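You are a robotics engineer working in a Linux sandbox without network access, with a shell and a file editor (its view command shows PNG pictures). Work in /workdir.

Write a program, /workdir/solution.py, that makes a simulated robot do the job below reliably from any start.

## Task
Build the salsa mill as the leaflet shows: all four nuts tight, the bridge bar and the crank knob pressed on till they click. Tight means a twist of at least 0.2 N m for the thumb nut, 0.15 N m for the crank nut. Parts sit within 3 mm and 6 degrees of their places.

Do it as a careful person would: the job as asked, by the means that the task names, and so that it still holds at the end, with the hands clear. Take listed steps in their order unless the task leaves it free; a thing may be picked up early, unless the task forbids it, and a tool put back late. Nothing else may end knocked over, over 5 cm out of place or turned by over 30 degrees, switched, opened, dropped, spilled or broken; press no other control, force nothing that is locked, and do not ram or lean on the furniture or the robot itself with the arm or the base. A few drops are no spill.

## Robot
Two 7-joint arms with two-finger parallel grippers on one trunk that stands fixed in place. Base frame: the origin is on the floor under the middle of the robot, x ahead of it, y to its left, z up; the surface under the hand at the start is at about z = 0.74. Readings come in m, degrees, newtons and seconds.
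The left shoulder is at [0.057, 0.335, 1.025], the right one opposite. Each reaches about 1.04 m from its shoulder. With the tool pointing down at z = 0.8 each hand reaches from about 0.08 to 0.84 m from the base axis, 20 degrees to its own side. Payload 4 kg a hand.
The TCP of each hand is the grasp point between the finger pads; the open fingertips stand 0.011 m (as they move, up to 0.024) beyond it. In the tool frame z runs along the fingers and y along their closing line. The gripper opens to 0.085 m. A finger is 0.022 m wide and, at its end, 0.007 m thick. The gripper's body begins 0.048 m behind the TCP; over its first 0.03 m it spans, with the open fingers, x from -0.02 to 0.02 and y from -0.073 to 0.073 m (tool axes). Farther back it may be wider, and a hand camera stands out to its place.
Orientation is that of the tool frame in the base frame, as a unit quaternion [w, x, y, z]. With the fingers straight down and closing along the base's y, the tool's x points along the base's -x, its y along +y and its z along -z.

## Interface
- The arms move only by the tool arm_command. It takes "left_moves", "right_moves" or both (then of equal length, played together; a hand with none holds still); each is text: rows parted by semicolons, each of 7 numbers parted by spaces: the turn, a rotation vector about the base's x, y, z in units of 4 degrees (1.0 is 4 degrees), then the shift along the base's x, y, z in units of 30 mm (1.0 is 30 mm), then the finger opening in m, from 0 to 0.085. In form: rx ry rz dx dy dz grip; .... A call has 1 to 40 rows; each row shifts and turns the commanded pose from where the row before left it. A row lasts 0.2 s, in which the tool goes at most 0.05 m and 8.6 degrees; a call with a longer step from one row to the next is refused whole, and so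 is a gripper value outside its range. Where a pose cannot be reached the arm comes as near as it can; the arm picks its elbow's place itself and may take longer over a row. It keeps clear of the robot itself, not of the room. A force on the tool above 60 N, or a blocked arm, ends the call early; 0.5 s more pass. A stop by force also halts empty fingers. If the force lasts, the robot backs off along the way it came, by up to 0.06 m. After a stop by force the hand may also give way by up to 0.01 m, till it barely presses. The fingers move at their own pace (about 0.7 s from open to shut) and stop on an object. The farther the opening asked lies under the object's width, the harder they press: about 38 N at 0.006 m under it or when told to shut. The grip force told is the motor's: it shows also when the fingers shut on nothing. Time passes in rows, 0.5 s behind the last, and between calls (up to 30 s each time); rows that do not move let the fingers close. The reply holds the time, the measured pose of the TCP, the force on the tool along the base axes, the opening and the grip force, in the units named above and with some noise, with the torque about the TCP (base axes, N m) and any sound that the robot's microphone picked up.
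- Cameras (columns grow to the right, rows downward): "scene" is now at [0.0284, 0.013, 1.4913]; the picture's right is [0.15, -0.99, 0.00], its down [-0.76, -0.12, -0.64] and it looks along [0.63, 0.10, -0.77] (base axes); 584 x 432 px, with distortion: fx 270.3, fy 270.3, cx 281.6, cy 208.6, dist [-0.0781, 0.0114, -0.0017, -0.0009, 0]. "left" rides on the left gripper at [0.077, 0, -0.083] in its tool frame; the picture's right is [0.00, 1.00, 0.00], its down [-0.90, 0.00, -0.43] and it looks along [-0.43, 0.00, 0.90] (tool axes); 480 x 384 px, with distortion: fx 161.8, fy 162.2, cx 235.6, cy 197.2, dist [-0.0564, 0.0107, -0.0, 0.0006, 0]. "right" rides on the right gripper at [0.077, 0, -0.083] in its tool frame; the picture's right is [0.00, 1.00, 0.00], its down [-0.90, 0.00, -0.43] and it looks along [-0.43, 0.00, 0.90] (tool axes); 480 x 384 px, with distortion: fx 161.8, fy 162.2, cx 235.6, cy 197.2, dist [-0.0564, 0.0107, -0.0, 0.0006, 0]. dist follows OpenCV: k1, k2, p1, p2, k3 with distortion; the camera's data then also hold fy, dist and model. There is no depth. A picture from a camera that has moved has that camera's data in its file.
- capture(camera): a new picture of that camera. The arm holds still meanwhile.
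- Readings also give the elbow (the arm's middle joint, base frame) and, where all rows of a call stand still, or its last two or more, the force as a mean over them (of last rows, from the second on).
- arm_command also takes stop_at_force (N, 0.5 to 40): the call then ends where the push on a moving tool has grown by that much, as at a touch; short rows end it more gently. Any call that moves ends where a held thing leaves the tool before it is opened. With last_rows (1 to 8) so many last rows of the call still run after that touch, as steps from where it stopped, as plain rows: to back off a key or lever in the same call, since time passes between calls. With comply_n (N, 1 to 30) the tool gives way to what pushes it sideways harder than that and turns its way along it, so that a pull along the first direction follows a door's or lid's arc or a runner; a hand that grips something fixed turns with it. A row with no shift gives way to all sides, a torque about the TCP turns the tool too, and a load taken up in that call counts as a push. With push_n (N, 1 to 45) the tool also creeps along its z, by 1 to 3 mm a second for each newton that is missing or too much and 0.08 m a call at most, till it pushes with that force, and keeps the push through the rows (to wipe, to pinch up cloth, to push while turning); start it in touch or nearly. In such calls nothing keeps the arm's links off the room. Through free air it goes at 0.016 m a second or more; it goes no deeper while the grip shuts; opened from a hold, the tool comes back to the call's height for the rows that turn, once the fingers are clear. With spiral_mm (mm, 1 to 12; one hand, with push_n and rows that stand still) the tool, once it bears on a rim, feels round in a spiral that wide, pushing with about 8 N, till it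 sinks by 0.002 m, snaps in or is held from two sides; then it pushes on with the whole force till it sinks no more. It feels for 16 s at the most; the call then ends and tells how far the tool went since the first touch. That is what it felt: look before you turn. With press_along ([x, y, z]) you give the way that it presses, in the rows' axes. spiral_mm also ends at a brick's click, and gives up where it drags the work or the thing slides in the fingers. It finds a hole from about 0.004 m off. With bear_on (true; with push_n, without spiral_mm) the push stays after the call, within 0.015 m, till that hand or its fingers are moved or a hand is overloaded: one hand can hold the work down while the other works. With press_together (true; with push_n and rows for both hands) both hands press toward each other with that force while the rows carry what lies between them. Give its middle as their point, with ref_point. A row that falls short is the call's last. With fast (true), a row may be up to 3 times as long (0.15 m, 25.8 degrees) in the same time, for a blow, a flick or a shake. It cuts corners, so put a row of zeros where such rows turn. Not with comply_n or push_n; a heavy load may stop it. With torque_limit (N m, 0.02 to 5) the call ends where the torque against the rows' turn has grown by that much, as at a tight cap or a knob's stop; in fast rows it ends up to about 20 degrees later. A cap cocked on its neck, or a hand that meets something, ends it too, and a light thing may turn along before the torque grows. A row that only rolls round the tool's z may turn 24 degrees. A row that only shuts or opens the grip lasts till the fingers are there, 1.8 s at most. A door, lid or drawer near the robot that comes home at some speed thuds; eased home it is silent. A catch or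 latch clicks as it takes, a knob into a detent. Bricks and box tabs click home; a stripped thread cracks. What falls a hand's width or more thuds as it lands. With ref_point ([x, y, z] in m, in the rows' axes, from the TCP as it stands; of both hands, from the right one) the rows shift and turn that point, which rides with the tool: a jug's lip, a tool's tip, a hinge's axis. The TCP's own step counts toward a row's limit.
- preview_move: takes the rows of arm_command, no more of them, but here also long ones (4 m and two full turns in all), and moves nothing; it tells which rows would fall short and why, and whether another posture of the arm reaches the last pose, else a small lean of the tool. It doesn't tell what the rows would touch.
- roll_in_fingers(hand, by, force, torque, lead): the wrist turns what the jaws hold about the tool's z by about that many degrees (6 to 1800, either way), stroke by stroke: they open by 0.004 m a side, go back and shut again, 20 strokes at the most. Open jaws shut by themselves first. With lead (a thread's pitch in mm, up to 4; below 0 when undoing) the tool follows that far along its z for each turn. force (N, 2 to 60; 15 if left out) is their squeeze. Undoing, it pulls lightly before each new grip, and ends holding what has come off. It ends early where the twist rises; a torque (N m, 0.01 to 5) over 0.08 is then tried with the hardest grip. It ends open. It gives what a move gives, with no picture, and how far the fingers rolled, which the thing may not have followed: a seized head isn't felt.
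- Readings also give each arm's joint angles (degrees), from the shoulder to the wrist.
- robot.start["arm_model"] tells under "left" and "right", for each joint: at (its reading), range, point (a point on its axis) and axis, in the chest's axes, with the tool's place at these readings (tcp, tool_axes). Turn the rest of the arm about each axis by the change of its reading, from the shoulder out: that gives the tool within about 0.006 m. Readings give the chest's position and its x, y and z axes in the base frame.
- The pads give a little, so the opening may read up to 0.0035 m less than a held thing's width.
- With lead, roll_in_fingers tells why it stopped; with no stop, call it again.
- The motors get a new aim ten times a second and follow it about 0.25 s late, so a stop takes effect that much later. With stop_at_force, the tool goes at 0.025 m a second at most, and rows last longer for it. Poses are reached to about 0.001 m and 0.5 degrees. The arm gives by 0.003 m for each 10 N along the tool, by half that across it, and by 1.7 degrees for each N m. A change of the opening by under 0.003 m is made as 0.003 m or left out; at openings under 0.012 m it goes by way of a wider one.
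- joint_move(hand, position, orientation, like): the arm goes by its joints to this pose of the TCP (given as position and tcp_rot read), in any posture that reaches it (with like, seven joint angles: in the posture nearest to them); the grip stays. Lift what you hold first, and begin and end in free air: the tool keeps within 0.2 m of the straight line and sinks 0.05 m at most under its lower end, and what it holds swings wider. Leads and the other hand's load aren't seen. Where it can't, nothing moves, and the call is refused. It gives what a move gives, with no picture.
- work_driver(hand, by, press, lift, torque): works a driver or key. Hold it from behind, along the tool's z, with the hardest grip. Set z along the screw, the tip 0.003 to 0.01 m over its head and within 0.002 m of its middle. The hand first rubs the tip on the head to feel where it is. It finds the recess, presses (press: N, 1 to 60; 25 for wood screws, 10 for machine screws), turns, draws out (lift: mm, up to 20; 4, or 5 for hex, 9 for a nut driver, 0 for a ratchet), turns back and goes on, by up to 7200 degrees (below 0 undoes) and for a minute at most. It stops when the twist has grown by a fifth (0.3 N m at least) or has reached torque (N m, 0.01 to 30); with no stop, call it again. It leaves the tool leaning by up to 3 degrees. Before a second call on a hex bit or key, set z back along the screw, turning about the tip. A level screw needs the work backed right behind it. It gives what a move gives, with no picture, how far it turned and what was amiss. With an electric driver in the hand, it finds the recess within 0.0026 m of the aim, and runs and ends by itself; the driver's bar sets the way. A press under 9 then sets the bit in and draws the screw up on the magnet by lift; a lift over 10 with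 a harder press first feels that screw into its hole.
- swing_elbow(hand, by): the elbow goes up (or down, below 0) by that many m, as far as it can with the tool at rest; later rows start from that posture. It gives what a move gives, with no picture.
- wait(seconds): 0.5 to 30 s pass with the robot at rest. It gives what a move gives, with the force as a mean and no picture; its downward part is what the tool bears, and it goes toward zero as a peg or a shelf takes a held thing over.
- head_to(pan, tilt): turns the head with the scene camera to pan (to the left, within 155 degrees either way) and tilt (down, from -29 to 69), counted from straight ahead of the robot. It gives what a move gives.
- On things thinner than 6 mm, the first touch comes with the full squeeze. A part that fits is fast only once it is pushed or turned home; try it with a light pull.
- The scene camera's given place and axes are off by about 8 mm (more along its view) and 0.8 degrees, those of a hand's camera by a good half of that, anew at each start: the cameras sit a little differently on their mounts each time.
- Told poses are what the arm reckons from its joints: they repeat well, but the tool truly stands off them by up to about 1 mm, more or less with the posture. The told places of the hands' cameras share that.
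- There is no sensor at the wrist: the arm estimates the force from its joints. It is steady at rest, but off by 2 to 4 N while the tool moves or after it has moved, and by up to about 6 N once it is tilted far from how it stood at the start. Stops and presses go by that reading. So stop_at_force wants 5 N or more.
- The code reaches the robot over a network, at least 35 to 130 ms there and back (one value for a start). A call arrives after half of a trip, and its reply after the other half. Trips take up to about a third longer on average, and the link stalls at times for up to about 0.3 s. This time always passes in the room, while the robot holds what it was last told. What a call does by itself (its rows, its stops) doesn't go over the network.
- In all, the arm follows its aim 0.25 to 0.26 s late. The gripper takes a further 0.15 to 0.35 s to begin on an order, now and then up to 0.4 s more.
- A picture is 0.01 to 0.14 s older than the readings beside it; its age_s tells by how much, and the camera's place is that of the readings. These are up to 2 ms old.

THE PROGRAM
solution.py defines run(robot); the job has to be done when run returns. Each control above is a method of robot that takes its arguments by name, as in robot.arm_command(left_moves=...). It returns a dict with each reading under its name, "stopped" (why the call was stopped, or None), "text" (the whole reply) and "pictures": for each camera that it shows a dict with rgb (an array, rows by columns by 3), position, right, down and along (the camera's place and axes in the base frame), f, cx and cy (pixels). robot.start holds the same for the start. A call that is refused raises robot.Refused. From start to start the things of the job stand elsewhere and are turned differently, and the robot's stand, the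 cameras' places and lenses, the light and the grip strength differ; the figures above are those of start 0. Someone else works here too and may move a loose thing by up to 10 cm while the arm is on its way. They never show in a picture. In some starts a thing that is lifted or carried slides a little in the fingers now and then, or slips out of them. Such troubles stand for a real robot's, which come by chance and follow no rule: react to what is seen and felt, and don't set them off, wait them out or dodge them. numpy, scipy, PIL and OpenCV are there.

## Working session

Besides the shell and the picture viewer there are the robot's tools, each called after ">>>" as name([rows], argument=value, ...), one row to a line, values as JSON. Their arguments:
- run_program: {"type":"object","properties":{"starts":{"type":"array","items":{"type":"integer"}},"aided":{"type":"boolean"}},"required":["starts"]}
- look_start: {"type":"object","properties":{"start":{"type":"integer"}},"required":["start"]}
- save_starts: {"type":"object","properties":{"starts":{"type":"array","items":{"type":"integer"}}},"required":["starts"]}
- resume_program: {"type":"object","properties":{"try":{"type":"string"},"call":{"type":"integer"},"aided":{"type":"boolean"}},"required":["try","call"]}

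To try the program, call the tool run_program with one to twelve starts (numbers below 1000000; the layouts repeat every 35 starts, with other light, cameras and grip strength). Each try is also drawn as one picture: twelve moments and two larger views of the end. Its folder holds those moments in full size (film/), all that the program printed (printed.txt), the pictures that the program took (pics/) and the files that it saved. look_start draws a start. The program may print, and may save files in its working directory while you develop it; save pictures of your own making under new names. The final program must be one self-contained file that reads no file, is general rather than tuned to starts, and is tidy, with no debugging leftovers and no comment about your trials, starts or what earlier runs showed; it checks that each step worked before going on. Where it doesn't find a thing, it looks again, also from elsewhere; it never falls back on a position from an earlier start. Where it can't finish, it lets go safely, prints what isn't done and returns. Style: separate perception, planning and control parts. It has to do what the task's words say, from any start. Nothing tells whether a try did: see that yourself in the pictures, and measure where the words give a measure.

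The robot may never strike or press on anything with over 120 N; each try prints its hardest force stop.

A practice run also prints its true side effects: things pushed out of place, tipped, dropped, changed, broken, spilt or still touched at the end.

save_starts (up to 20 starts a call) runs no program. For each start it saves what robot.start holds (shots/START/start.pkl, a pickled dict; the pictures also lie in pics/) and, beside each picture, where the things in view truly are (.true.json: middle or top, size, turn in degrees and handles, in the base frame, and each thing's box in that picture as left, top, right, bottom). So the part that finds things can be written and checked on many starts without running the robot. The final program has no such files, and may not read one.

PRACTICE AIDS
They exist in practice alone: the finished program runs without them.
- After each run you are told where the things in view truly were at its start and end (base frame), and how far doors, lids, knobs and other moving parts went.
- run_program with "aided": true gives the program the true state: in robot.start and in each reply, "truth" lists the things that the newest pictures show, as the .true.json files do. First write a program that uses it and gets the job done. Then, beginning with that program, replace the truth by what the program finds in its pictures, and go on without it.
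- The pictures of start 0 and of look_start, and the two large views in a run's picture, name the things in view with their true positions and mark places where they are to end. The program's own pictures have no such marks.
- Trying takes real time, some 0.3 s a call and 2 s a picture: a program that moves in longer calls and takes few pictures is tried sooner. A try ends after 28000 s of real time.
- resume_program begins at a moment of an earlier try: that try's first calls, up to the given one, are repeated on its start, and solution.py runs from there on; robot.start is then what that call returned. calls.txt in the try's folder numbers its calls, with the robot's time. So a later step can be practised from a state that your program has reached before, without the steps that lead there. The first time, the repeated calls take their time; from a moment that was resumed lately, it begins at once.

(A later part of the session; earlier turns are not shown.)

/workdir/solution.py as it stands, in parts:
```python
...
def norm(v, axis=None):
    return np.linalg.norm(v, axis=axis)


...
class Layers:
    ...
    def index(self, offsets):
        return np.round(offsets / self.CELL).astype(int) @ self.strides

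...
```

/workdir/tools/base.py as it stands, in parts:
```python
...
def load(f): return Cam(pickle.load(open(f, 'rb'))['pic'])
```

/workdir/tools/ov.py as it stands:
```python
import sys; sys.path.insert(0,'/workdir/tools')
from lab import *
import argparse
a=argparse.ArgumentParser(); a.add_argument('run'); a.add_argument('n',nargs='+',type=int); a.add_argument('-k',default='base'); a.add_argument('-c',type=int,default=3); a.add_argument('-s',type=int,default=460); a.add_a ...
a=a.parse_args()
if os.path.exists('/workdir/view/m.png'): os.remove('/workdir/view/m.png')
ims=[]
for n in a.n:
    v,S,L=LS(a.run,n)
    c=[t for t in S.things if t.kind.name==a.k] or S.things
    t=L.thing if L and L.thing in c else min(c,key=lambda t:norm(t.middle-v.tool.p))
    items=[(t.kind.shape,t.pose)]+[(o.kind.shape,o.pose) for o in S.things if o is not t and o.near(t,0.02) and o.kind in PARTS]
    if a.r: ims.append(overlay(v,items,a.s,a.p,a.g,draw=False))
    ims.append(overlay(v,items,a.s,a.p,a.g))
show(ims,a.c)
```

```bash
cd /workdir; export OMP_NUM_THREADS=1; python3 tools/ov.py 026_start52 484 487 491 -k "thumb nut" -r -c 6 -s 220 -p 1.5; grep -E "^== #4[789][0-9]" runs/026_start52/trace.txt | cut -c1-200; python3 - <<'E'
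import pickle,re,glob
q=pickle.load(open('runs/026_start52/v/0487.pkl','rb')); print([(t['centre'],t.get('tilt')) for t in q['truth'] if t['name']=='thumb nut'])
th=[];cr=[]
for f in sorted(glob.glob('runs/02[2356]_start*/trace.txt')):
    tot=0; lead=None; done=False
    for l in open(f):
        if 'inspected' in l: tot=0; done=False
        m=re.search(r'roll1 by=720 lead=([\d.]+).*fingers rolled: ([\d.]+)',l)
        if m and not done:
            tot+=float(m.group(2))
            if 'rose to' in l: (th if m.group(1)=='1.25' else cr).append(round(tot)); done=True
print(sorted(th)); print(sorted(cr))
E
grep -h -o "heard[^']*" runs/026_start*/trace.txt | sort | uniq -c; grep -n "roll" runs/026_start55/calls.txt | cut -c1-150 | sed -n '1,5p;13,19p'; grep "roll1" runs/026_start55/trace.txt | cut -c1-30 | sed -n '1,5p;13,19p'
```

```text
== #470 [1644/119] in hand thumb nut 0.8 6 (-0.4 -0.4 -0.1) [ 0.5  0.7 -0. ]
== #471 [1648/119] SETBACK the thumb nut slipped out of the fingers
== #480 [1663/120] find thumb nut 7 [(0.73, '(541 255 755)', 0), (0.73, '(541 255 755)', 0)] 1
== #487 [1673/120] find thumb nut 2 [(0.67, '(541 255 754)', 0), (0.67, '(541 255 754)', 0)] 1
== #487 [1673/120] inspected thumb nut (541 255 746) off (-61.0 217.4 -129.2) 0.0 64.51
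== #487 [1676/123] plan thumb nut left seat 1.5 lean [0, 0] open (39)
== #492 [1683/123] still there thumb nut 0.75 (0.0 -0.2 -0.4) 0.4
== #499 [1694/123] in hand thumb nut 0.66 6 (-0.5 -0.6 1.2) [-0.3  4.3  0. ]
[([0.541, 0.255, 0.76], 180), ([0.547, 0.165, 0.876], 0), ([0.465, 0.053, 0.876], 0)]
[2162, 2162, 2171, 2171, 2171, 2171, 2171, 2171, 2171, 2171, 2171, 2171, 2171, 2171, 2171, 2171, 2171, 2177, 2177, 2177, 2178, 2181, 2181, 2181, 2181, 2181, 2181, 2181, 2181, 2181, 2181, 2181, 2181, 2181, 2182, 2185, 2187, 2187, 2187, 2190, 2191, 2191, 2191, 2191, 2191, 2191, 2191, 2191, 2191, 2191, 2191, 2191, 2191, 2191, 2191, 2191, 2191, 2191, 2191, 2191, 2191, 2191, 2191, 2191, 2191, 2191, 2191, 2191, 2191, 2191, 2192, 2192, 2192, 2192, 2197, 2197, 2198, 2201, 2201, 2201, 2201, 2201, 2202, 2207, 2207, 2207, 2207, 2208, 2208, 2221, 2231, 2246, 2246, 2247, 2247, 2258, 2352, 2361, 2381, 2423, 2499]
[2169, 2171, 2172, 2172, 2177, 2178, 2178, 2179, 2181, 2181, 2181, 2181, 2181, 2181, 2182, 2182, 2182, 2182, 2182, 2182, 2188, 2188, 2191, 2191, 2192, 2192, 2192, 2192, 2198, 2201, 2293, 2324]
     18 heard: snap
      1 heard: thud
380:380 835.0 s roll_in_fingers
382:382 891.3 s roll_in_fingers
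384:384 947.7 s roll_in_fingers
386:386 966.1 s roll_in_fingers
434:434 1090.9 s roll_in_fingers
792:792 2160.0 s roll_in_fingers
794:794 2221.3 s roll_in_fingers
796:796 2282.2 s roll_in_fingers
798:798 2297.4 s roll_in_fingers
830:830 2379.5 s roll_in_fingers
832:832 2407.0 s roll_in_fingers
923:923 2613.7 s roll_in_fingers
#380 t=835 l roll1 by=720 lead
#382 t=891 l roll1 by=720 lead
#384 t=948 l roll1 by=720 lead
#386 t=966 l roll1 by=720 lead
#434 t=1091 l roll1 by=720 lea
#792 t=2160 r roll1 by=720 lea
#794 t=2221 r roll1 by=720 lea
#796 t=2282 r roll1 by=720 lea
#798 t=2297 r roll1 by=720 lea
#830 t=2380 r roll1 by=-50 lea
#832 t=2407 r roll1 by=-200 le
#923 t=2614 r roll1 by=720 leaTraceback (most recent call last):
  File "/workdir/tools/ov.py", line 9, in <module>
    v,S,L=LS(a.run,n)
          ~~^^^^^^^^^
  File "/workdir/tools/lab.py", line 76, in LS
    q=pickle.load(open(sorted(glob.glob(f'/workdir/runs/{run}*/v/{n:04d}.pkl'),key=len)[0],'rb')); v=mkview(q); v.name=f'{run}:{n}'
                       ~~~~~~~~~~~~~~~~~~~~~~~~~~~~~~~~~~~~~~~~~~~~~~~~~~~~~~~~~~~~~~~~^^^
IndexError: list index out of range
```

View /workdir/view/m.png

```text
The path /workdir/view/m.png does not exist. Please provide a valid path.
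```

```bash
cd /workdir; cat > tools/probe_nut.py <<'E'
import numpy as np
from scipy.spatial.transform import Rotation
def run(robot):
    s = robot.start
    crank = s['t'] > 1500
    hand = 'right' if crank else 'left'
    name = 'crank nut' if crank else 'thumb nut'
    lead = 1.0 if crank else 1.25
    st = {'r': s}
    def yaw():
        w, x, y, z = st['r'][hand + '_tcp_rot']; R = Rotation.from_quat([x, y, z, w]).as_matrix()
        return np.degrees(np.arctan2(R[1, 0], R[0, 0]))
    def truth():
        T = robot.capture(camera=hand)['truth']; p = np.array(st['r'][hand + '_position'])
        n = min((t for t in T if t['name'] == name), key=lambda t: np.linalg.norm(np.array(t['centre']) - p))
        o = {t['name']: t['yaw'] for t in T}
        return f"n{n['yaw']:.0f}" + (f" r{o.get('paddle rotor')} c{o.get('crank arm')}" if crank else f" b{o.get('mill base')}")
    def cmd(rows, **k):
        st['r'] = robot.arm_command(**{hand + '_moves': '; '.join(rows)}, **k); return st['r']
    def heard(): return ' '.join(l for l in st['r']['text'].splitlines() if l.startswith('heard'))
    def tz():
        return np.mean([robot.wait(seconds=0.5)[hand + '_torque'][2] for _ in range(4)])
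    def steps(step, count, limit):
        cmd(['0 0 0 0 0 0 0']); t0, y0 = tz(), yaw(); out = []
        for i in range(count):
            cmd([f'0 0 {step / 4} 0 0 0 0', '0 0 0 0 0 0 0']); h = heard(); t = tz() - t0
            out.append(f"{(yaw() - y0 + 180) % 360 - 180:.0f}:{t:.2f} {truth()} {h}")
            if abs(t) > limit: break
        print('steps', step, ' | '.join(out))
        cmd(['0 0 0 0 0 0 0.04']); print('  open', truth())
        cmd([f'0 0 {-step / 4} 0 0 0 0.04'] * (i + 1))
    def roll(by, torque):
        st['r'] = r = robot.roll_in_fingers(hand=hand, by=by, lead=np.copysign(lead, by), torque=torque)
        print('roll', by, torque, r.get('fingers rolled'), r['stopped'], heard(), truth())
    print('start', truth())
    base = 0.26 if crank else 0.35
    roll(720, base)
    steps(3, 12, 9)
    steps(-3, 20, 0.4)
    steps(3, 12, 9)
    roll(720, base)
    for t in (base, base * 1.3, base * 1.7, base * 2.2, base * 3, base * 4, base * 6):
        roll(720, t)
E
cp tools/probe_nut.py solution.py
```

```text
(no output)
```

>>> resume_program(try="026_start55", call=385, aided=true)

```text
start 55: the program ran to its end; ended at 1575 s after 307 calls; force stops 0; side effects: none; picture: runs/027_start55/film.png
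truly, at the start (base frame, m): mill base middle [0.695, 0.096, 0.814], turned 91.0 degrees; catch bowl middle [0.52, 0.107, 0.769], turned -81.0 degrees; mill leg middle [0.788, 0.272, 0.802], turned -95.0 degrees; mill leg middle [0.728, 0.278, 0.802], turned -95.0 degrees; mill leg middle [0.668, 0.284, 0.802], turned -95.0 degrees; carrier ring middle [0.736, 0.453, 0.772], turned -95.0 degrees; hopper middle [0.687, -0.14, 0.789], turned -90.0 degrees; sieve disc middle [0.543, -0.092, 0.765], turned -90.0 degrees; paddle rotor middle [0.542, -0.264, 0.795], turned -166.0 degrees; coil spring middle [0.421, 0.152, 0.751], turned 179.0 degrees; crank arm middle [0.45, -0.284, 0.78], turned -90.0 degrees; thumb nut middle [0.594, 0.427, 0.76], turned -145.0 degrees; thumb nut middle [0.405, 0.368, 0.748], turned 1.0 degrees; thumb nut middle [0.605, 0.366, 0.76], turned 37.0 degrees; bridge bar middle [0.45, -0.13, 0.768], turned -90.0 degrees; crank nut middle [0.644, -0.378, 0.748], turned -139.0 degrees
truly, at the end (base frame, m): mill base middle [0.553, 0.089, 0.814], turned 96.0 degrees; catch bowl middle [0.553, 0.089, 0.789], turned -74.0 degrees; mill leg middle [0.586, 0.163, 0.81], turned -99.0 degrees; mill leg middle [0.601, 0.025, 0.81], turned -114.0 degrees; mill leg middle [0.475, 0.08, 0.81], turned -128.0 degrees; carrier ring middle [0.542, 0.087, 0.868], turned 96.0 degrees; hopper middle [0.687, -0.14, 0.789], turned -90.0 degrees; sieve disc middle [0.543, -0.092, 0.765], turned -90.0 degrees; paddle rotor middle [0.542, -0.264, 0.795], turned -166.0 degrees; coil spring middle [0.421, 0.152, 0.751], turned 179.0 degrees; crank arm middle [0.45, -0.284, 0.78], turned -90.0 degrees; thumb nut middle [0.594, 0.427, 0.76], turned -145.0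 degrees; thumb nut middle [0.474, 0.08, 0.876], turned -89.0 degrees; thumb nut middle [0.605, 0.366, 0.76], turned 37.0 degrees; bridge bar middle [0.45, -0.13, 0.768], turned -90.0 degrees; crank nut middle [0.644, -0.378, 0.748], turned -139.0 degrees
start n-44 b96.0
roll 720 0.35 11.0 the twist at the wrist rose to the torque asked for  n-59 b96.0
steps 3 3:-0.00 n-57 b96.0  | 6:0.09 n-54 b96.0  | 9:0.19 n-51 b96.0  | 12:0.00 n-48 b96.0  | 15:0.08 n-45 b96.0  | 18:0.21 n-42 b96.0  | 21:0.07 n-39 b96.0  | 24:0.22 n-36 b96.0  | 27:0.10 n-33 b96.0  | 30:0.09 n-30 b96.0  | 33:0.08 n-27 b96.0  | 36:0.13 n-24 b96.0 
  open n-24 b96.0
steps -3 -3:-0.02 n-27 b96.0  | -6:0.06 n-30 b96.0  | -9:0.05 n-33 b96.0  | -12:0.15 n-36 b96.0  | -15:0.07 n-39 b96.0  | -18:-0.04 n-42 b96.0  | -21:0.15 n-45 b96.0  | -24:0.13 n-48 b96.0  | -27:0.07 n-51 b96.0  | -30:0.18 n-54 b96.0  | -32:0.26 n-57 b96.0  | -36:0.21 n-60 b96.0  | -38:0.24 n-63 b96.0  | -41:0.24 n-65 b96.0  | -44:0.06 n-67 b96.0  | -47:0.16 n-68 b96.0  | -50:0.08 n-69 b96.0  | -54:0.23 n-70 b96.0  | -56:0.03 n-70 b96.0  | -59:0.15 n-70 b96.0 
  open n-70 b96.0
steps 3 2:0.01 n-68 b96.0  | 5:-0.14 n-65 b96.0  | 8:-0.03 n-61 b96.0  | 11:-0.03 n-58 b96.0  | 14:0.19 n-56 b96.0  | 17:-0.01 n-52 b96.0  | 21:0.08 n-49 b96.0  | 23:-0.13 n-47 b96.0  | 27:-0.01 n-43 b96.0  | 30:-0.03 n-40 b96.0  | 33:0.03 n-37 b96.0  | 36:0.01 n-34 b96.0 
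  open n-34 b96.0
roll 720 0.35 11.0 the twist at the wrist rose to the torque asked for  n-53 b96.0
roll 720 0.35 2.0 the twist at the wrist rose to the torque asked for  n-59 b96.0
roll 720 0.45499999999999996 2.0 the twist at the wrist rose to the torque asked for  n-65 b96.0
roll 720 0.595 415.0 the twist at the wrist rose to the torque asked for  n-79 b96.0
roll 720 0.77 706.0 None  n-85 b96.0
roll 720 1.0499999999999998 90.0 it turns too hard, or the strokes slip, at about 0.70 N m  n-86 b96.0
roll 720 1.4 710.0 None  n-89 b96.0
roll 720 2.0999999999999996 180.0 it turns too hard, or the strokes slip, at about 0.69 N m  n-89 b96.0
```

```bash
cd /workdir; python3 - <<'E'
s=open('tools/probe_nut.py').read()
s=s[:s.index("    print('start', truth())")]+'''    print('start', truth())
    def down():
        for t in (0.26, 0.26, 0.26, 0.35, 0.35, 0.45, 0.45):
            roll(360, t)
    down()
    for t in (0.1, 0.15, 0.2, 0.3, 0.4, 0.6):
        roll(-40, t)
        if abs(st['r'].get('fingers rolled', 0)) > 35: break
    roll(-150, 1)
    down()
    for t in (0.55, 0.7, 1.0):
        roll(200, t)
'''
open('solution.py','w').write(s)
E
```

```text
(no output)
```

>>> resume_program(try="026_start55", call=797, aided=true)

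```text
start 55: the program ran to its end; ended at 2629 s after 49 calls; force stops 0; side effects: mill crank is still touched; picture: runs/028_start55/film.png
truly, at the start (base frame, m): mill base middle [0.695, 0.096, 0.814], turned 91.0 degrees; catch bowl middle [0.52, 0.107, 0.769], turned -81.0 degrees; mill leg middle [0.788, 0.272, 0.802], turned -95.0 degrees; mill leg middle [0.728, 0.278, 0.802], turned -95.0 degrees; mill leg middle [0.668, 0.284, 0.802], turned -95.0 degrees; carrier ring middle [0.736, 0.453, 0.772], turned -95.0 degrees; hopper middle [0.687, -0.14, 0.789], turned -90.0 degrees; sieve disc middle [0.543, -0.092, 0.765], turned -90.0 degrees; paddle rotor middle [0.542, -0.264, 0.795], turned -166.0 degrees; coil spring middle [0.421, 0.152, 0.751], turned 179.0 degrees; crank arm middle [0.45, -0.284, 0.78], turned -90.0 degrees; thumb nut middle [0.594, 0.427, 0.76], turned -145.0 degrees; thumb nut middle [0.405, 0.368, 0.748], turned 1.0 degrees; thumb nut middle [0.605, 0.366, 0.76], turned 37.0 degrees; bridge bar middle [0.45, -0.13, 0.768], turned -90.0 degrees; crank nut middle [0.644, -0.378, 0.748], turned -139.0 degrees
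truly, at the end (base frame, m): mill base middle [0.554, 0.089, 0.814], turned 96.0 degrees; catch bowl middle [0.553, 0.089, 0.789], turned -74.0 degrees; mill leg middle [0.586, 0.162, 0.81], turned -99.0 degrees; mill leg middle [0.601, 0.025, 0.81], turned -115.0 degrees; mill leg middle [0.475, 0.08, 0.81], turned -129.0 degrees; carrier ring middle [0.542, 0.086, 0.868], turned 96.0 degrees; hopper middle [0.553, 0.086, 0.885], turned -84.0 degrees; sieve disc middle [0.554, 0.084, 0.865], turned -66.0 degrees; paddle rotor middle [0.553, 0.085, 0.898], turned -89.0 degrees; coil spring middle [0.553, 0.085, 0.896], turned -170.0 degrees; crank arm middle [0.546, 0.118, 0.936], turned 98.0 degrees; thumb nut middle [0.586, 0.162, 0.876], turned 154.0 degrees; thumb nut middle [0.474, 0.08, 0.876], turned -57.0 degrees; thumb nut middle [0.601, 0.024, 0.876], turned -15.0 degrees; bridge bar middle [0.553, 0.086, 0.912], turned -84.0 degrees; crank nut middle [0.551, 0.087, 0.939], turned -166.0 degrees
start n-81 r-85.0 c101.0
roll 360 0.26 37.0 the twist at the wrist rose to the torque asked for  n-125 r-86.0 c101.0
roll 360 0.26 2.0 the twist at the wrist rose to the torque asked for  n-139 r-87.0 c100.0
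roll 360 0.26 2.0 the twist at the wrist rose to the torque asked for  n-151 r-87.0 c99.0
roll 360 0.35 2.0 the twist at the wrist rose to the torque asked for  n-156 r-90.0 c98.0
roll 360 0.35 1.0 the twist at the wrist rose to the torque asked for  n-157 r-90.0 c98.0
roll 360 0.45 8.0 the twist at the wrist rose to the torque asked for  n-158 r-90.0 c98.0
roll 360 0.45 2.0 the twist at the wrist rose to the torque asked for  n-159 r-90.0 c98.0
roll -40 0.1 -2.0 the twist at the wrist rose to the torque asked for  n-154 r-89.0 c99.0
roll -40 0.15 -2.0 the twist at the wrist rose to the torque asked for  n-148 r-88.0 c99.0
roll -40 0.2 -2.0 the twist at the wrist rose to the torque asked for  n-141 r-88.0 c100.0
roll -40 0.3 -2.0 the twist at the wrist rose to the torque asked for  n-134 r-84.0 c102.0
roll -40 0.4 -2.0 the twist at the wrist rose to the torque asked for  n-125 r-82.0 c103.0
roll -40 0.6 -40.0 None  n-86 r-82.0 c103.0
roll -150 1 -150.0 None  n65 r-76.0 c102.0
roll 360 0.26 182.0 the twist at the wrist rose to the torque asked for  n-131 r-89.0 c99.0
roll 360 0.26 8.0 the twist at the wrist rose to the torque asked for  n-147 r-89.0 c98.0
roll 360 0.26 2.0 the twist at the wrist rose to the torque asked for  n-150 r-90.0 c98.0
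roll 360 0.35 2.0 the twist at the wrist rose to the torque asked for  n-153 r-90.0 c98.0
roll 360 0.35 1.0 the twist at the wrist rose to the torque asked for  n-153 r-90.0 c98.0
roll 360 0.45 2.0 the twist at the wrist rose to the torque asked for  n-154 r-89.0 c98.0
roll 360 0.45 2.0 the twist at the wrist rose to the torque asked for  n-156 r-90.0 c98.0
roll 200 0.55 7.0 the twist at the wrist rose to the torque asked for  n-160 r-90.0 c98.0
roll 200 0.7 38.0 the twist at the wrist rose to the torque asked for  n-161 r-90.0 c98.0
roll 200 1.0 161.0 the grip shut on nothing  n-166 r-89.0 c98.0
```

```bash
cd /workdir; f() { n=$(grep -n "SETBACK $2" runs/026_start$1/trace.txt | head -1 | cut -d: -f1); sed -n "$((n-$3)),$((n))p" runs/026_start$1/trace.txt | grep -v " pic \|wait1" | sed 's/ q=\[[^]]*\]//; s/the commanded pose is now the measured one//' | cut -c1-170; echo; }; f 74 something 17; f 54 something 17; f 116 "the thumb" 14; grep -E "^== .*(crank nut|X inject|find crank|SETBACK)" runs/026_start116/trace.txt | cut -c1-150 | sed -n 3,24p
```

```text
#1011 t=2788 l arm_6  p=(519.1 121.1 1000.1) F=[-0.6, -0.9, -0.7] Tz=-0.05 w=38.5 
== #1013 [5482/201]   mill 0.63 (-0.4 -0.2 -0.2) -0.2 (518.7 121.2 740.6)
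== #1013 [5482/201]   part rotor 0.61 (-0.0 -0.0 0.0) -0.7 0.0
== #1013 [5482/201]   part crank 0.78 (0.0 -0.0 0.0) -0.1 0.0
#1014 t=2795 r arm_23  p=(523.0 5.7 979.7) F=[-0.1, -1.8, -0.1] Tz=0.2 w=35.5 
#1015 t=2797 r arm_8 stop=12 p=(521.8 31.6 961.7) F=[-0.9, -1.5, -0.9] Tz=0.11 w=35.5 
#1016 t=2799 r arm_4 stop=12 p=(522.2 41.9 955.9) F=[-0.4, -1.8, -0.4] Tz=0.04 w=35.5 
#1017 t=2800 r arm_3 stop=12 p=(521.7 47.7 951.0) F=[-0.5, -1.1, 0.5] Tz=0.11 w=35.5 
#1018 t=2801 r arm_1  p=(522.0 47.5 951.7) F=[0.0, -1.5, 2.3] Tz=-0.03 w=10.5 
#1019 t=2802 l arm_5 stop=12 p=(519.5 121.1 994.0) F=[-1.3, 0.0, 2.2] Tz=-0.06 w=38.5 ['stopped in row 2 (right hand): the held thing left the tool; ']
#1020 t=2805 l arm_9 stop=20 p=(519.2 121.4 1034.5) F=[-1.3, -1.2, 0.0] Tz=-0.19 w=38.5 
#1021 t=2806 l arm_1  p=(519.2 121.4 1034.1) F=[-1.5, -1.2, -0.1] Tz=-0.19 w=38.5 
#1022 t=2808 l arm_9 stop=20 p=(519.6 121.2 1074.5) F=[0.2, -1.3, -0.8] Tz=-0.21 w=38.5 
#1023 t=2809 r arm_1  p=(522.4 47.1 951.7) F=[-0.5, -1.0, 1.4] Tz=0.1 w=35.2 
#1024 t=2812 r arm_9 stop=20 p=(523.3 14.4 975.1) F=[-1.5, -2.6, -1.2] Tz=-0.23 w=35.2 
== #1024 [5542/201] SETBACK something is in the left hand's way

#956 t=2623 l arm_11  p=(541.1 91.3 1000.7) F=[-1.8, 1.0, 0.3] Tz=-0.16 w=38.4 
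== #958 [5466/157]   mill 0.68 (-0.1 -0.1 -0.3) -0.1 (541.1 91.4 740.0)
== #958 [5466/157]   part rotor 0.47 (-0.1 0.5 0.0) -5.1 0.0
== #958 [5466/157]   part crank 0.79 (-0.0 0.1 0.0) 0.1 0.0
#959 t=2630 r arm_22  p=(499.2 -15.4 979.6) F=[-0.6, 2.0, 0.8] Tz=0.26 w=35.2 
#960 t=2632 r arm_8 stop=12 p=(504.8 8.1 961.5) F=[-0.1, 1.9, 1.4] Tz=0.25 w=35.2 
#961 t=2634 r arm_4 stop=12 p=(507.6 18.9 955.2) F=[-0.8, 0.6, 0.6] Tz=0.29 w=35.2 
#962 t=2635 r arm_3 stop=12 p=(509.0 24.3 950.0) F=[-0.2, 1.3, 0.6] Tz=0.25 w=35.2 
#963 t=2636 r arm_1  p=(509.6 23.3 950.2) F=[1.4, 0.6, 1.4] Tz=0.11 w=22.8 
#964 t=2637 l arm_5 stop=12 p=(540.6 91.6 996.2) F=[-2.7, -0.3, 1.0] Tz=0.05 w=37.9 ['stopped in row 1 (right hand): the held thing left the tool; ']
#965 t=2640 l arm_10 stop=20 p=(540.2 91.6 1036.0) F=[-1.7, -0.5, -1.6] Tz=-0.34 w=38.4 
#966 t=2641 l arm_1  p=(540.3 91.6 1035.6) F=[-1.5, -0.5, -1.7] Tz=-0.34 w=38.4 
#967 t=2644 l arm_10 stop=20 p=(540.6 91.8 1075.7) F=[-0.4, 0.6, 0.3] Tz=-0.21 w=38.4 
#968 t=2645 r arm_1  p=(508.2 24.7 952.4) F=[0.2, 1.5, 0.3] Tz=0.43 w=35.2 
#969 t=2647 r arm_10 stop=20 p=(500.6 -7.6 975.3) F=[0.0, 2.7, 0.1] Tz=0.27 w=35.2 
== #969 [5523/157] SETBACK something is in the left hand's way

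== #321 [1131/108] inspected thumb nut (316 450 749) off (-189.9 419.1 -126.7) 68.8 131.46
== #321 [1147/123] plan thumb nut left aside 19.4 lean [16, 21] open (34)
#323 t=792 l arm_11  p=(310.2 465.7 812.1) F=[0.0, 0.4, -1.0] Tz=0.02 w=33.6 
== #325 [1156/123] still there thumb nut 0.65 (-1.3 0.1 -0.4) 1.7
#326 t=796 l arm_6 stop=12 p=(309.6 459.8 792.0) F=[-0.5, 1.2, 1.3] Tz=0.07 w=33.6 
#327 t=797 l arm_4 stop=12 p=(307.3 457.5 780.9) F=[0.5, -1.5, 0.2] Tz=0.12 w=33.6 
#328 t=798 l arm_3 stop=12 p=(306.7 455.1 773.1) F=[1.0, 0.5, 0.5] Tz=0.05 w=33.6 
#329 t=800 l arm_1  p=(306.7 455.1 773.1) F=[1.3, 0.4, 0.6] Tz=0.05 w=25.6 
#330 t=802 l arm_10 stop=20 p=(306.5 455.7 812.2) F=[0.7, 0.0, -0.5] Tz=-0.07 w=25.6 
== #332 [1164/124] in hand thumb nut 0.74 6 (-0.3 -0.0 1.7) [ 0.  -9.9 -0.5]
== #332 [1164/124] SETBACK the thumb nut cannot be set down the way it lies in the fingers

== #56 [376/69] find crank 2 [(0.8, '(340 -282 781)', 0), (0.8, '(340 -282 781)', 0)] 1
== #56 [420/81] find crank nut 37 [(0.58, '(503 -358 751)', 40), (0.58, '(503 -358 751)', 41)] 1
== #332 [1164/124] SETBACK the thumb nut cannot be set down the way it lies in the fingers
== #666 [2665/159] find crank 2 [(0.7, '(341 -282 780)', 5), (0.69, '(341 -282 780)', 5)] 1
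== #704 [2778/165] find crank nut 43 [(0.58, '(502 -359 752)', 42), (0.58, '(502 -359 752)', 42)] 1
== #704 [2778/165] inspected crank nut (506 -355 746) off (-40.6 -458.1 -191.8) 41.9 131.4
== #704 [2786/173] plan crank nut right aside 6.4 lean [21, 30] open (35)
== #708 [2798/174] still there crank nut 0.68 (0.3 0.2 -0.0) 1.6
== #715 [2809/174] in hand crank nut 0.79 6 (0.4 -0.7 0.8) [-0.   3.  -0.2]
== #718 [2819/174] in hand crank nut 0.79 6 (-0.3 0.1 0.2) [ 0.4 -0.5  0. ]
== #729 [2837/174] find crank nut 2 [((0.74), '(429 -93 759)', 0), ((0.74), '(429 -93 759)', 0)] 1
== #729 [2837/174] inspected crank nut (429 -93 751) off (-117.8 -196.0 -186.1) 0.0 65.35
== #731 [2846/176] plan crank nut left seat 0.8 lean [0, 0] open (40)
== #736 [2858/176] still there crank nut 0.84 (-0.6 -0.9 0.4) 0.0
== #743 [2869/176] in hand crank nut 0.74 6 (-0.1 -0.0 0.6) [ 0.1  3.2 -0. ]
== #746 [2877/176] in hand crank nut 0.78 6 (-0.1 -0.0 -0.1) [ 0.8 -0.3  0. ]
== #757 [2904/178] sits crank nut 0.75 (-0.4 -0.3 -1.1) 1.9 [(0.75, '(-0 -1 -1)'), (0.27, '(1 -1 18)'), (0.29, '(1 -1 21)')]
== #757 [2904/178] inspected crank nut (546 104 936) off (-0.4 -0.3 -1.1) 1.9 0.25
== #842 [3084/189] X inject 62 c61 r61 rel0 n88
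== #873 [3290/218] find crank 78 0.69 0.54
== #873 [3290/218] SETBACK the mill has moved
```

```bash
cd /workdir; cat tools/mk.sh; tools/mk.sh; wc -l solution.py src/*.py; cat src/q_skills.py
```

```text
#!/bin/bash
# mk.sh          -> final build;   mk.sh dev [extras] -> with tracing
cd /workdir
if [ "$1" == dev ]; then shift; cat src/*.py tools/devx.py "$@" > solution.py; else cat src/*.py | grep -v '#DEV$' > solution.py; fi
python3 -m py_compile solution.py && echo built
built
  2647 solution.py
   132 src/a_geometry.py
   195 src/b_shapes.py
   121 src/c_models.py
   178 src/d_view.py
    54 src/e_calibrate.py
   152 src/f_layers.py
   254 src/g_search.py
   263 src/h_scene.py
    81 src/k_reach.py
    85 src/l_room.py
    84 src/m_grasps.py
   351 src/n_plan.py
   155 src/p_arm.py
   336 src/q_skills.py
   230 src/r_job.py
  5318 total


# ======================================================================================
# Control: skills
# ======================================================================================

# Poses for a view of one half of the table: x, y, z, yaw, lean ahead, lean outward.
SURVEY = [(0.45, 0.45, 0.97, 65, 0, 0), (0.62, 0.45, 0.97, 130, 10, 10), (0.68, 0.28, 0.97, 175, 25, 0),
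          (0.55, 0.48, 0.96, 245, 5, 20), (0.40, 0.25, 0.96, 290, -10, 5), (0.55, 0.05, 0.94, 270, 10, -15),
          (0.66, 0.03, 0.95, 180, 30, -10), (0.56, 0.12, 0.94, 100, 5, 0), (0.44, 0.0, 0.95, 40, 0, -15)]
MOST_PRESS = 52
NUT_OPENING = 0.038


class Skills:
    """What the hands can do. One arm works at a time while the other waits at its side."""

    def __init__(self, link, scene):
        self.link, self.scene = link, scene
        self.arms = [Arm(link, "left"), Arm(link, "right")]
        self.planner = Planner(scene, self.arms)

    # ---- getting about ----

    def other(self, arm):
        return self.arms[arm is self.arms[0]]

    def use(self, arm):
        self.park(self.other(arm))
        if arm.is_wound_up and not arm.load:
            self.park(arm)

    def park(self, arm):
        home = Pose([0.45, 0.56 * arm.side, 1.05], tool_rotation(180 * arm.side))
        if not arm.is_at(home, 0.05, 180):
            self.travel(arm, home)
        if arm.is_wound_up:
            arm.unwind(home)

    def travel(self, arm, target, opening=None):
        """Lifts the hand, takes it over all things and lets it down to a pose; near things it goes by touch."""
        opening = arm.asked if opening is None else opening
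        for _ in range(3):
            way = self.planner.path(arm, target, opening)
            rise = way[0].p[2] - arm.pose.p[2]
            if rise > 0.012 and not arm.feel(arm.pose.raised(min(rise, 0.05)), force=20):
                continue
            arm.asked = opening
            drop = way[-1].p[2] - target.p[2]
            if not arm.move(*way, target.raised(min(drop, 0.05) if drop > 0.012 else 0)):
                self.regain_posture(arm, way[-1])
            elif drop > 0.012 and not arm.feel(target, force=15):
                break
            if arm.is_at(target, 0.008):
                return
        raise Setback(f"the {arm.name} hand did not get to where it was sent")

    def regain_posture(self, arm, target):
        """Gets an arm that fell short on its way over to the target by its joints, well above all things."""
        high = max(self.planner.room().tops[:160].max() + 0.07, arm.pose.p[2]) if not arm.is_at(target, 0.03, 15) else None
        note("regain", arm.name, high)  #DEV
        if high:
            arm.move(arm.pose.raised(min(high, 1.08) - arm.pose.p[2]))
            arm.unwind(target.raised(max(min(high, 1.08) - target.p[2], 0)))

    def close_in(self, arm, tool):
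        """Advances the open hand along its axis to a pose, by touch."""
        for back in (0.02, 0.008, 0):
            if not arm.feel(backed_off(tool, back)) and not arm.is_at(backed_off(tool, back), 2.5 * MM):
                self.withdraw(arm)
                raise Setback(f"something is in the {arm.name} hand's way")

    def withdraw(self, arm, opening=None):
        if opening is not None:
            arm.grip(opening)
        arm.feel(backed_off(arm.pose), force=20)

    # ---- looking ----

    def survey(self, arm):
        """Views of the half of the table on an arm's side."""
        self.use(arm)
        room, views = self.planner.room(), []
        for x, y, z, yaw, ahead, outward in SURVEY:
            lean = lean_toward(X_AXIS, ahead) + lean_toward(Y_AXIS * arm.side, outward)
            tool = Pose([x, 0.05 + y * arm.side, z], tool_rotation(yaw * arm.side, lean))
            tool = tool.raised(max(room.lift_needed(tool, arm.body(FULL_OPENING)), 0))
            if arm.reach.posture(tool)[0] < arm.reach.longest:
                self.travel(arm, tool, FULL_OPENING)
                views.append(arm.look())
        return views

    def look_at(self, point, distance, count=2, arm=None, **choices):
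        arm = arm or self.planner.nearest_arm(point)
        self.use(arm)
        views = []
        for tool in self.planner.viewpoints(arm, point, distance, count, **choices):
            self.travel(arm, tool, None if arm.load else FULL_OPENING)
            views.append(arm.look())
        if not views:
            raise Setback("no hand can get a view of the place")
        return views

    # ---- taking and setting down ----

    def take_hold(self, plan):
        """Looks once more from just short of the grasp, closes in and shuts the fingers."""
        arm, thing, grasp = plan.arm, plan.thing, plan.grasp
        self.travel(arm, backed_off(plan.start @ grasp.tool), plan.opening)
        self.scene.shift(thing, plan.start)
        thing.misses += 1
        if not self.scene.is_still_there(thing, arm.look()):
            raise Setback(f"the {thing.kind.name} is no longer where it was")
        self.planner.failed.append(plan)
        self.close_in(arm, thing.pose @ grasp.tool)
        arm.grip(0)
        if not max(grasp.width - 4.5 * MM, MM) < arm.opening < grasp.width + (2.2 if plan.seat.host else 4) * MM:
            self.withdraw(arm, max(plan.opening, arm.opening + 4 * MM))
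            raise Setback(f"the fingers did not close on the {thing.kind.name} as planned")
        self.planner.failed.remove(plan)
        thing.misses = 0

    def pick(self, plan):
        arm, thing = plan.arm, plan.thing
        self.take_hold(plan)
        arm.load = Load(thing, arm.pose, plan.grasp)
        if not arm.feel(arm.pose.raised(PICK_LIFT), force=20):
            self.planner.failed.append(plan)
            arm.feel(plan.start @ plan.grasp.tool)
            self.withdraw(arm, plan.opening)
            raise Setback(f"the {thing.kind.name} does not come away freely")
        arm.load.measure(arm.look(), self.scene.besides(thing))

    def hover(self, arm, seat):
        """Brings a load over its seat and looks at both; returns the pose that the load is to have."""
        load, room = arm.load, self.planner.room(arm.load.thing)
        for _ in range(4):
            ways = itertools.chain(*(self.planner.transfers(load.thing, seat, squeeze, room, (arm, load.grasp))
                                     for squeeze in SQUEEZES))
            plan = next(ways, None)
            if plan is None:
                raise Setback(f"the {load.thing.kind.name} cannot be set down the way it lies in the fingers")
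            self.travel(arm, plan.key_poses()[3])
            view = arm.look()
            if not load.measure(view, self.scene.besides(load.thing)) and seat.host:
                continue
            if seat.host and not self.scene.follow_seat(seat.host, [view]):
                self.find_mill(arm)
                continue
            goal = seat.goal(plan.offset)
            if arm.is_at((goal @ load.grasp.tool).raised(seat.engage + HOVER), 0.01, 6):
                return goal
        raise Setback(f"the {load.thing.kind.name} does not keep still in the fingers")

    def lower(self, arm, seat, goal):
        """Lets a load down onto its seat by touch; tells whether it went deep enough."""
        load, tool = arm.load, goal @ arm.load.grasp.tool
        for height in (0.011, 0.004):
            arm.feel(tool.raised(seat.engage + height))
        arm.feel(tool.raised(seat.engage + 2 * MM), tool.raised(-2.5 * MM), force=10, step=4 * MM)
        note("lowered", mm(arm.pose.p - tool.p, 1))  #DEV
        if not seat.host or arm.pose.p[2] - tool.p[2] <= seat.slack:
            return True
        arm.search_hole(3 * MM)
        note("spiral", mm(arm.pose.p - tool.p, 1))  #DEV
        load.measure(arm.look(), self.scene.besides(load.thing))
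        return load.thing.pose.p[2] - goal.p[2] <= seat.slack and angle_between(load.thing.pose.axis, goal.axis) < 15

    def set_down(self, arm, seat):
        thing = arm.load.thing
        for _ in range(3):
            clicks = self.link.clicks
            goal = self.hover(arm, seat)
            if self.lower(arm, seat, goal):
                self.withdraw(arm, release_opening(arm.opening))
                thing.pose, thing.clicked = goal, self.link.clicks > clicks
                return
            self.look_over(seat.host, arm=arm)
        raise Setback(f"the {thing.kind.name} does not go onto its seat")

    def carry_out(self, plans):
        """Makes the first of these moves that the robot itself finds to be within its reach."""
        for plan in itertools.islice(plans, 12):
            self.use(plan.arm)
            note("plan", plan.thing.kind.name, plan.arm.name, "seat" if plan.seat.host else "aside", round(plan.cost, 1), "lean", [round(angle_between(p.axis, -UP)) for p in plan.key_poses()[1::3]], "open", mm(plan.opening))  #DEV
            if plan.arm.can_follow(plan.key_poses()):
                self.pick(plan)
                self.set_down(plan.arm, plan.seat)
                self.planner.put_aside += [] if plan.seat.host else [plan.thing]
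                return
            self.planner.failed.append(plan)
        raise Setback("no grasp is within reach")

    def empty_hands(self):
        """Puts whatever the hands hold on free ground."""
        for arm in self.arms:
            if arm.load:
                self.set_down(arm, self.planner.seat_for_load(arm))

    def find_mill(self, arm=None):
        if not self.scene.find_mill(self.look_at(self.scene.base.pose.p + UP * 0.04, 0.14, 3, arm)):
            raise Setback("the base is not to be seen")

    def look_over(self, part, distance=0.08, **choices):
        """Takes a fresh look at a part of the mill; returns the views."""
        for _ in range(2):
            views = self.look_at(part.pose.apply(UP * part.kind.shape.cloud[:, 2].max()), distance, **choices)
            if self.scene.follow_seat(part, views):
                return views
            self.find_mill(choices.get("arm"))
        raise Setback(f"the {part.kind.name} is not to be seen on the mill")

    # ---- work on the mill ----

    def drag(self, base, shift):
        """Slides the base over the table by the rod that leads the way."""
        seat = Seat(None, [base.pose.shifted(shift)])
        ways = self.planner.transfers(base, seat)
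        plan = next((way for way in ways if base.pose.R @ way.grasp.pinched @ unit(shift) > 0.035), None)
        if plan is None:
            raise Setback("no rod of the base is within reach")
        self.use(plan.arm)
        note("drag", plan.arm.name, round(plan.cost, 1), mm(shift))  #DEV
        self.take_hold(plan)
        rod, goal = plan.grasp.pinched, dragged(base.pose, plan.grasp.pinched, shift)
        if plan.arm.feel(plan.arm.pose.shifted(goal.apply(rod) - base.pose.apply(rod)), force=25):
            self.scene.shift(base, goal)
        self.withdraw(plan.arm, 0.03)

    def upright_hand(self, point, opening, own, arms=None, yaws=None):
        """Brings a hand upright over a point; returns its arm and the pose that has its fingertips there."""
        for _, arm, tool in self.planner.upright_tools(point, opening, own, arms, yaws)[:6]:
            self.use(arm)
            if arm.can_follow([backed_off(tool), tool]):
                self.travel(arm, backed_off(tool), opening)
                return arm, tool
        raise Setback(f"no hand can reach the {own.kind.name} from above")

    def press(self, thing, spot):
        """Presses on a spot of a thing with the shut fingertips, ever harder till it clicks."""
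        arm, tool = self.upright_hand(thing.pose.apply(np.array(spot) * MM), 0, thing)
        clicks = self.link.clicks
        arm.feel(tool.raised(0.015))
        unloaded = arm.force[2]
        arm.feel(tool.raised(-6 * MM), force=10, step=3 * MM)
        for _ in range(20):
            if self.link.clicks > clicks or arm.force[2] - unloaded > MOST_PRESS or arm.pose.p[2] < tool.p[2] - 0.01:
                break
            arm.move(arm.pose.raised(-1.5 * MM))
        thing.clicked = self.link.clicks > clicks
        arm.move(arm.pose.raised(0.05), step=0.015)

    def swing_crank(self, crank, yaw):
        """Turns the crank some way toward a yaw by closing the fingers loosely round its knob, or its bare pin."""
        handle = self.scene.carried_by(crank)[-1]
        height, width = (34, 29) if handle.kind is KNOB else (20, 9)
        goal = upright(crank.pose.p, crank.pose.yaw + np.clip(wrap(yaw - crank.pose.yaw), -12, 12))
        point = goal.apply(np.array([64, 0, height]) * MM)
        arm, tool = self.upright_hand(point, 0.07, handle, yaws=(goal.yaw, goal.yaw + 180))
        self.close_in(arm, tool)
        arm.grip(width * MM)
        self.scene.shift(crank, crank.pose.turned(turn(UP, goal.yaw - crank.pose.yaw)))
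        self.withdraw(arm, 0.05)

    def draw(self, bar, crank, shift):
        """Takes the bar by the half that the crank leaves free and moves it a little way sideways."""
        point = bar.pose.p - heading(bar.pose.yaw) * np.copysign(0.04, bar.pose.R[:, 0] @ crank.pose.R[:, 0])
        arm, tool = self.upright_hand(point + UP * 2.5 * MM, 0.036, bar, yaws=(bar.pose.yaw, bar.pose.yaw + 180))
        self.close_in(arm, tool)
        arm.grip(0)
        arm.feel(arm.pose.shifted(shift), force=10)
        self.scene.shift(bar.host, bar.host.pose.shifted(shift))
        self.withdraw(arm, 0.036)

    @contextlib.contextmanager
    def at_nut(self, nut, level, crank):
        """Has a hand open round a nut that goes down to a level; the other hand keeps a crank under it from turning.

        Yields the nut's arm with its pose, and the other arm.
        """
        holder, hold = self.planner.crank_holds(crank.pose)[0][1:] if crank else (None, None)
        point = np.r_[nut.pose.p[:2], level + 7 * MM]
        arm, tool = self.upright_hand(point, NUT_OPENING, nut, holder and [self.other(holder)])
        if not self.scene.follow_seat(nut.host, [arm.look()]):
            self.look_over(nut, arm=arm)
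            raise Setback("the mill has moved")
        tool = tool.shifted((nut.pose.p - point) * [1, 1, 0])
        try:
            if holder:
                self.travel(holder, backed_off(hold, 0.05), 0.035)
                self.close_in(holder, hold)
                holder.grip(0.01)
            self.close_in(arm, tool)
            yield arm, tool, holder
        finally:
            self.withdraw(arm, NUT_OPENING)
            if holder and holder.is_at(hold, 0.03, 20):
                self.withdraw(holder, 0.035)

    def gauge_crank(self, crank):
        """Looks under the crank from both sides; returns how far it is turned against the square of its shaft."""
        sides = crank.pose.yaw + np.array([75, 90, 105, 255, 270, 285])
        return self.scene.skew(crank, self.look_over(crank.host, 0.05, yaws=sides))

    def reseat_crank(self, arm, holder, angle):
        """Turns the crank on its square and tightens the slack nut on it; tells whether that is tight.

        The hand bears on the nut meanwhile, so that friction keeps the shaft from turning along.
        """
        wound_back, stops = arm.pose.turned(turn(UP, 65)), 0
        for stroke in range(8):
            arm.move(wound_back.raised(0.02))
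            self.close_in(arm, wound_back)
            arm.grip(0)
            arm.roll_bearing(0, 28, bear_on=True)
            if stroke == 0:
                holder.move(holder.pose.turned(turn(UP, angle), arm.pose.p))
            stops = 0 if arm.roll_bearing(-130, 28, torque_limit=CRANK_THREAD.torque) else stops + 1
            turned = turn_between(arm.pose, wound_back)
            note("stroke", round(turned), stops)  #DEV
            arm.grip(NUT_OPENING)
            arm.move(arm.pose.raised(0.04))  # in one row: a push leaves the arm's aim lower than the hand
            if stops > 1 and turned < 25:
                return True
        return False

    def screw_down(self, arm, tool, thread):
        """Turns the nut at this pose of the hand till it is tight; tells whether it is."""
        stops = 0
        for _ in range(8):
            rolled, reason = arm.twist(720, thread.pitch, thread.torque)
            stops = stops + 1 if "rose to the torque" in reason else 0
            if stops and rolled < 90 or "nothing" in reason:
                break
            arm.feel(tool)
        return stops > 0
```

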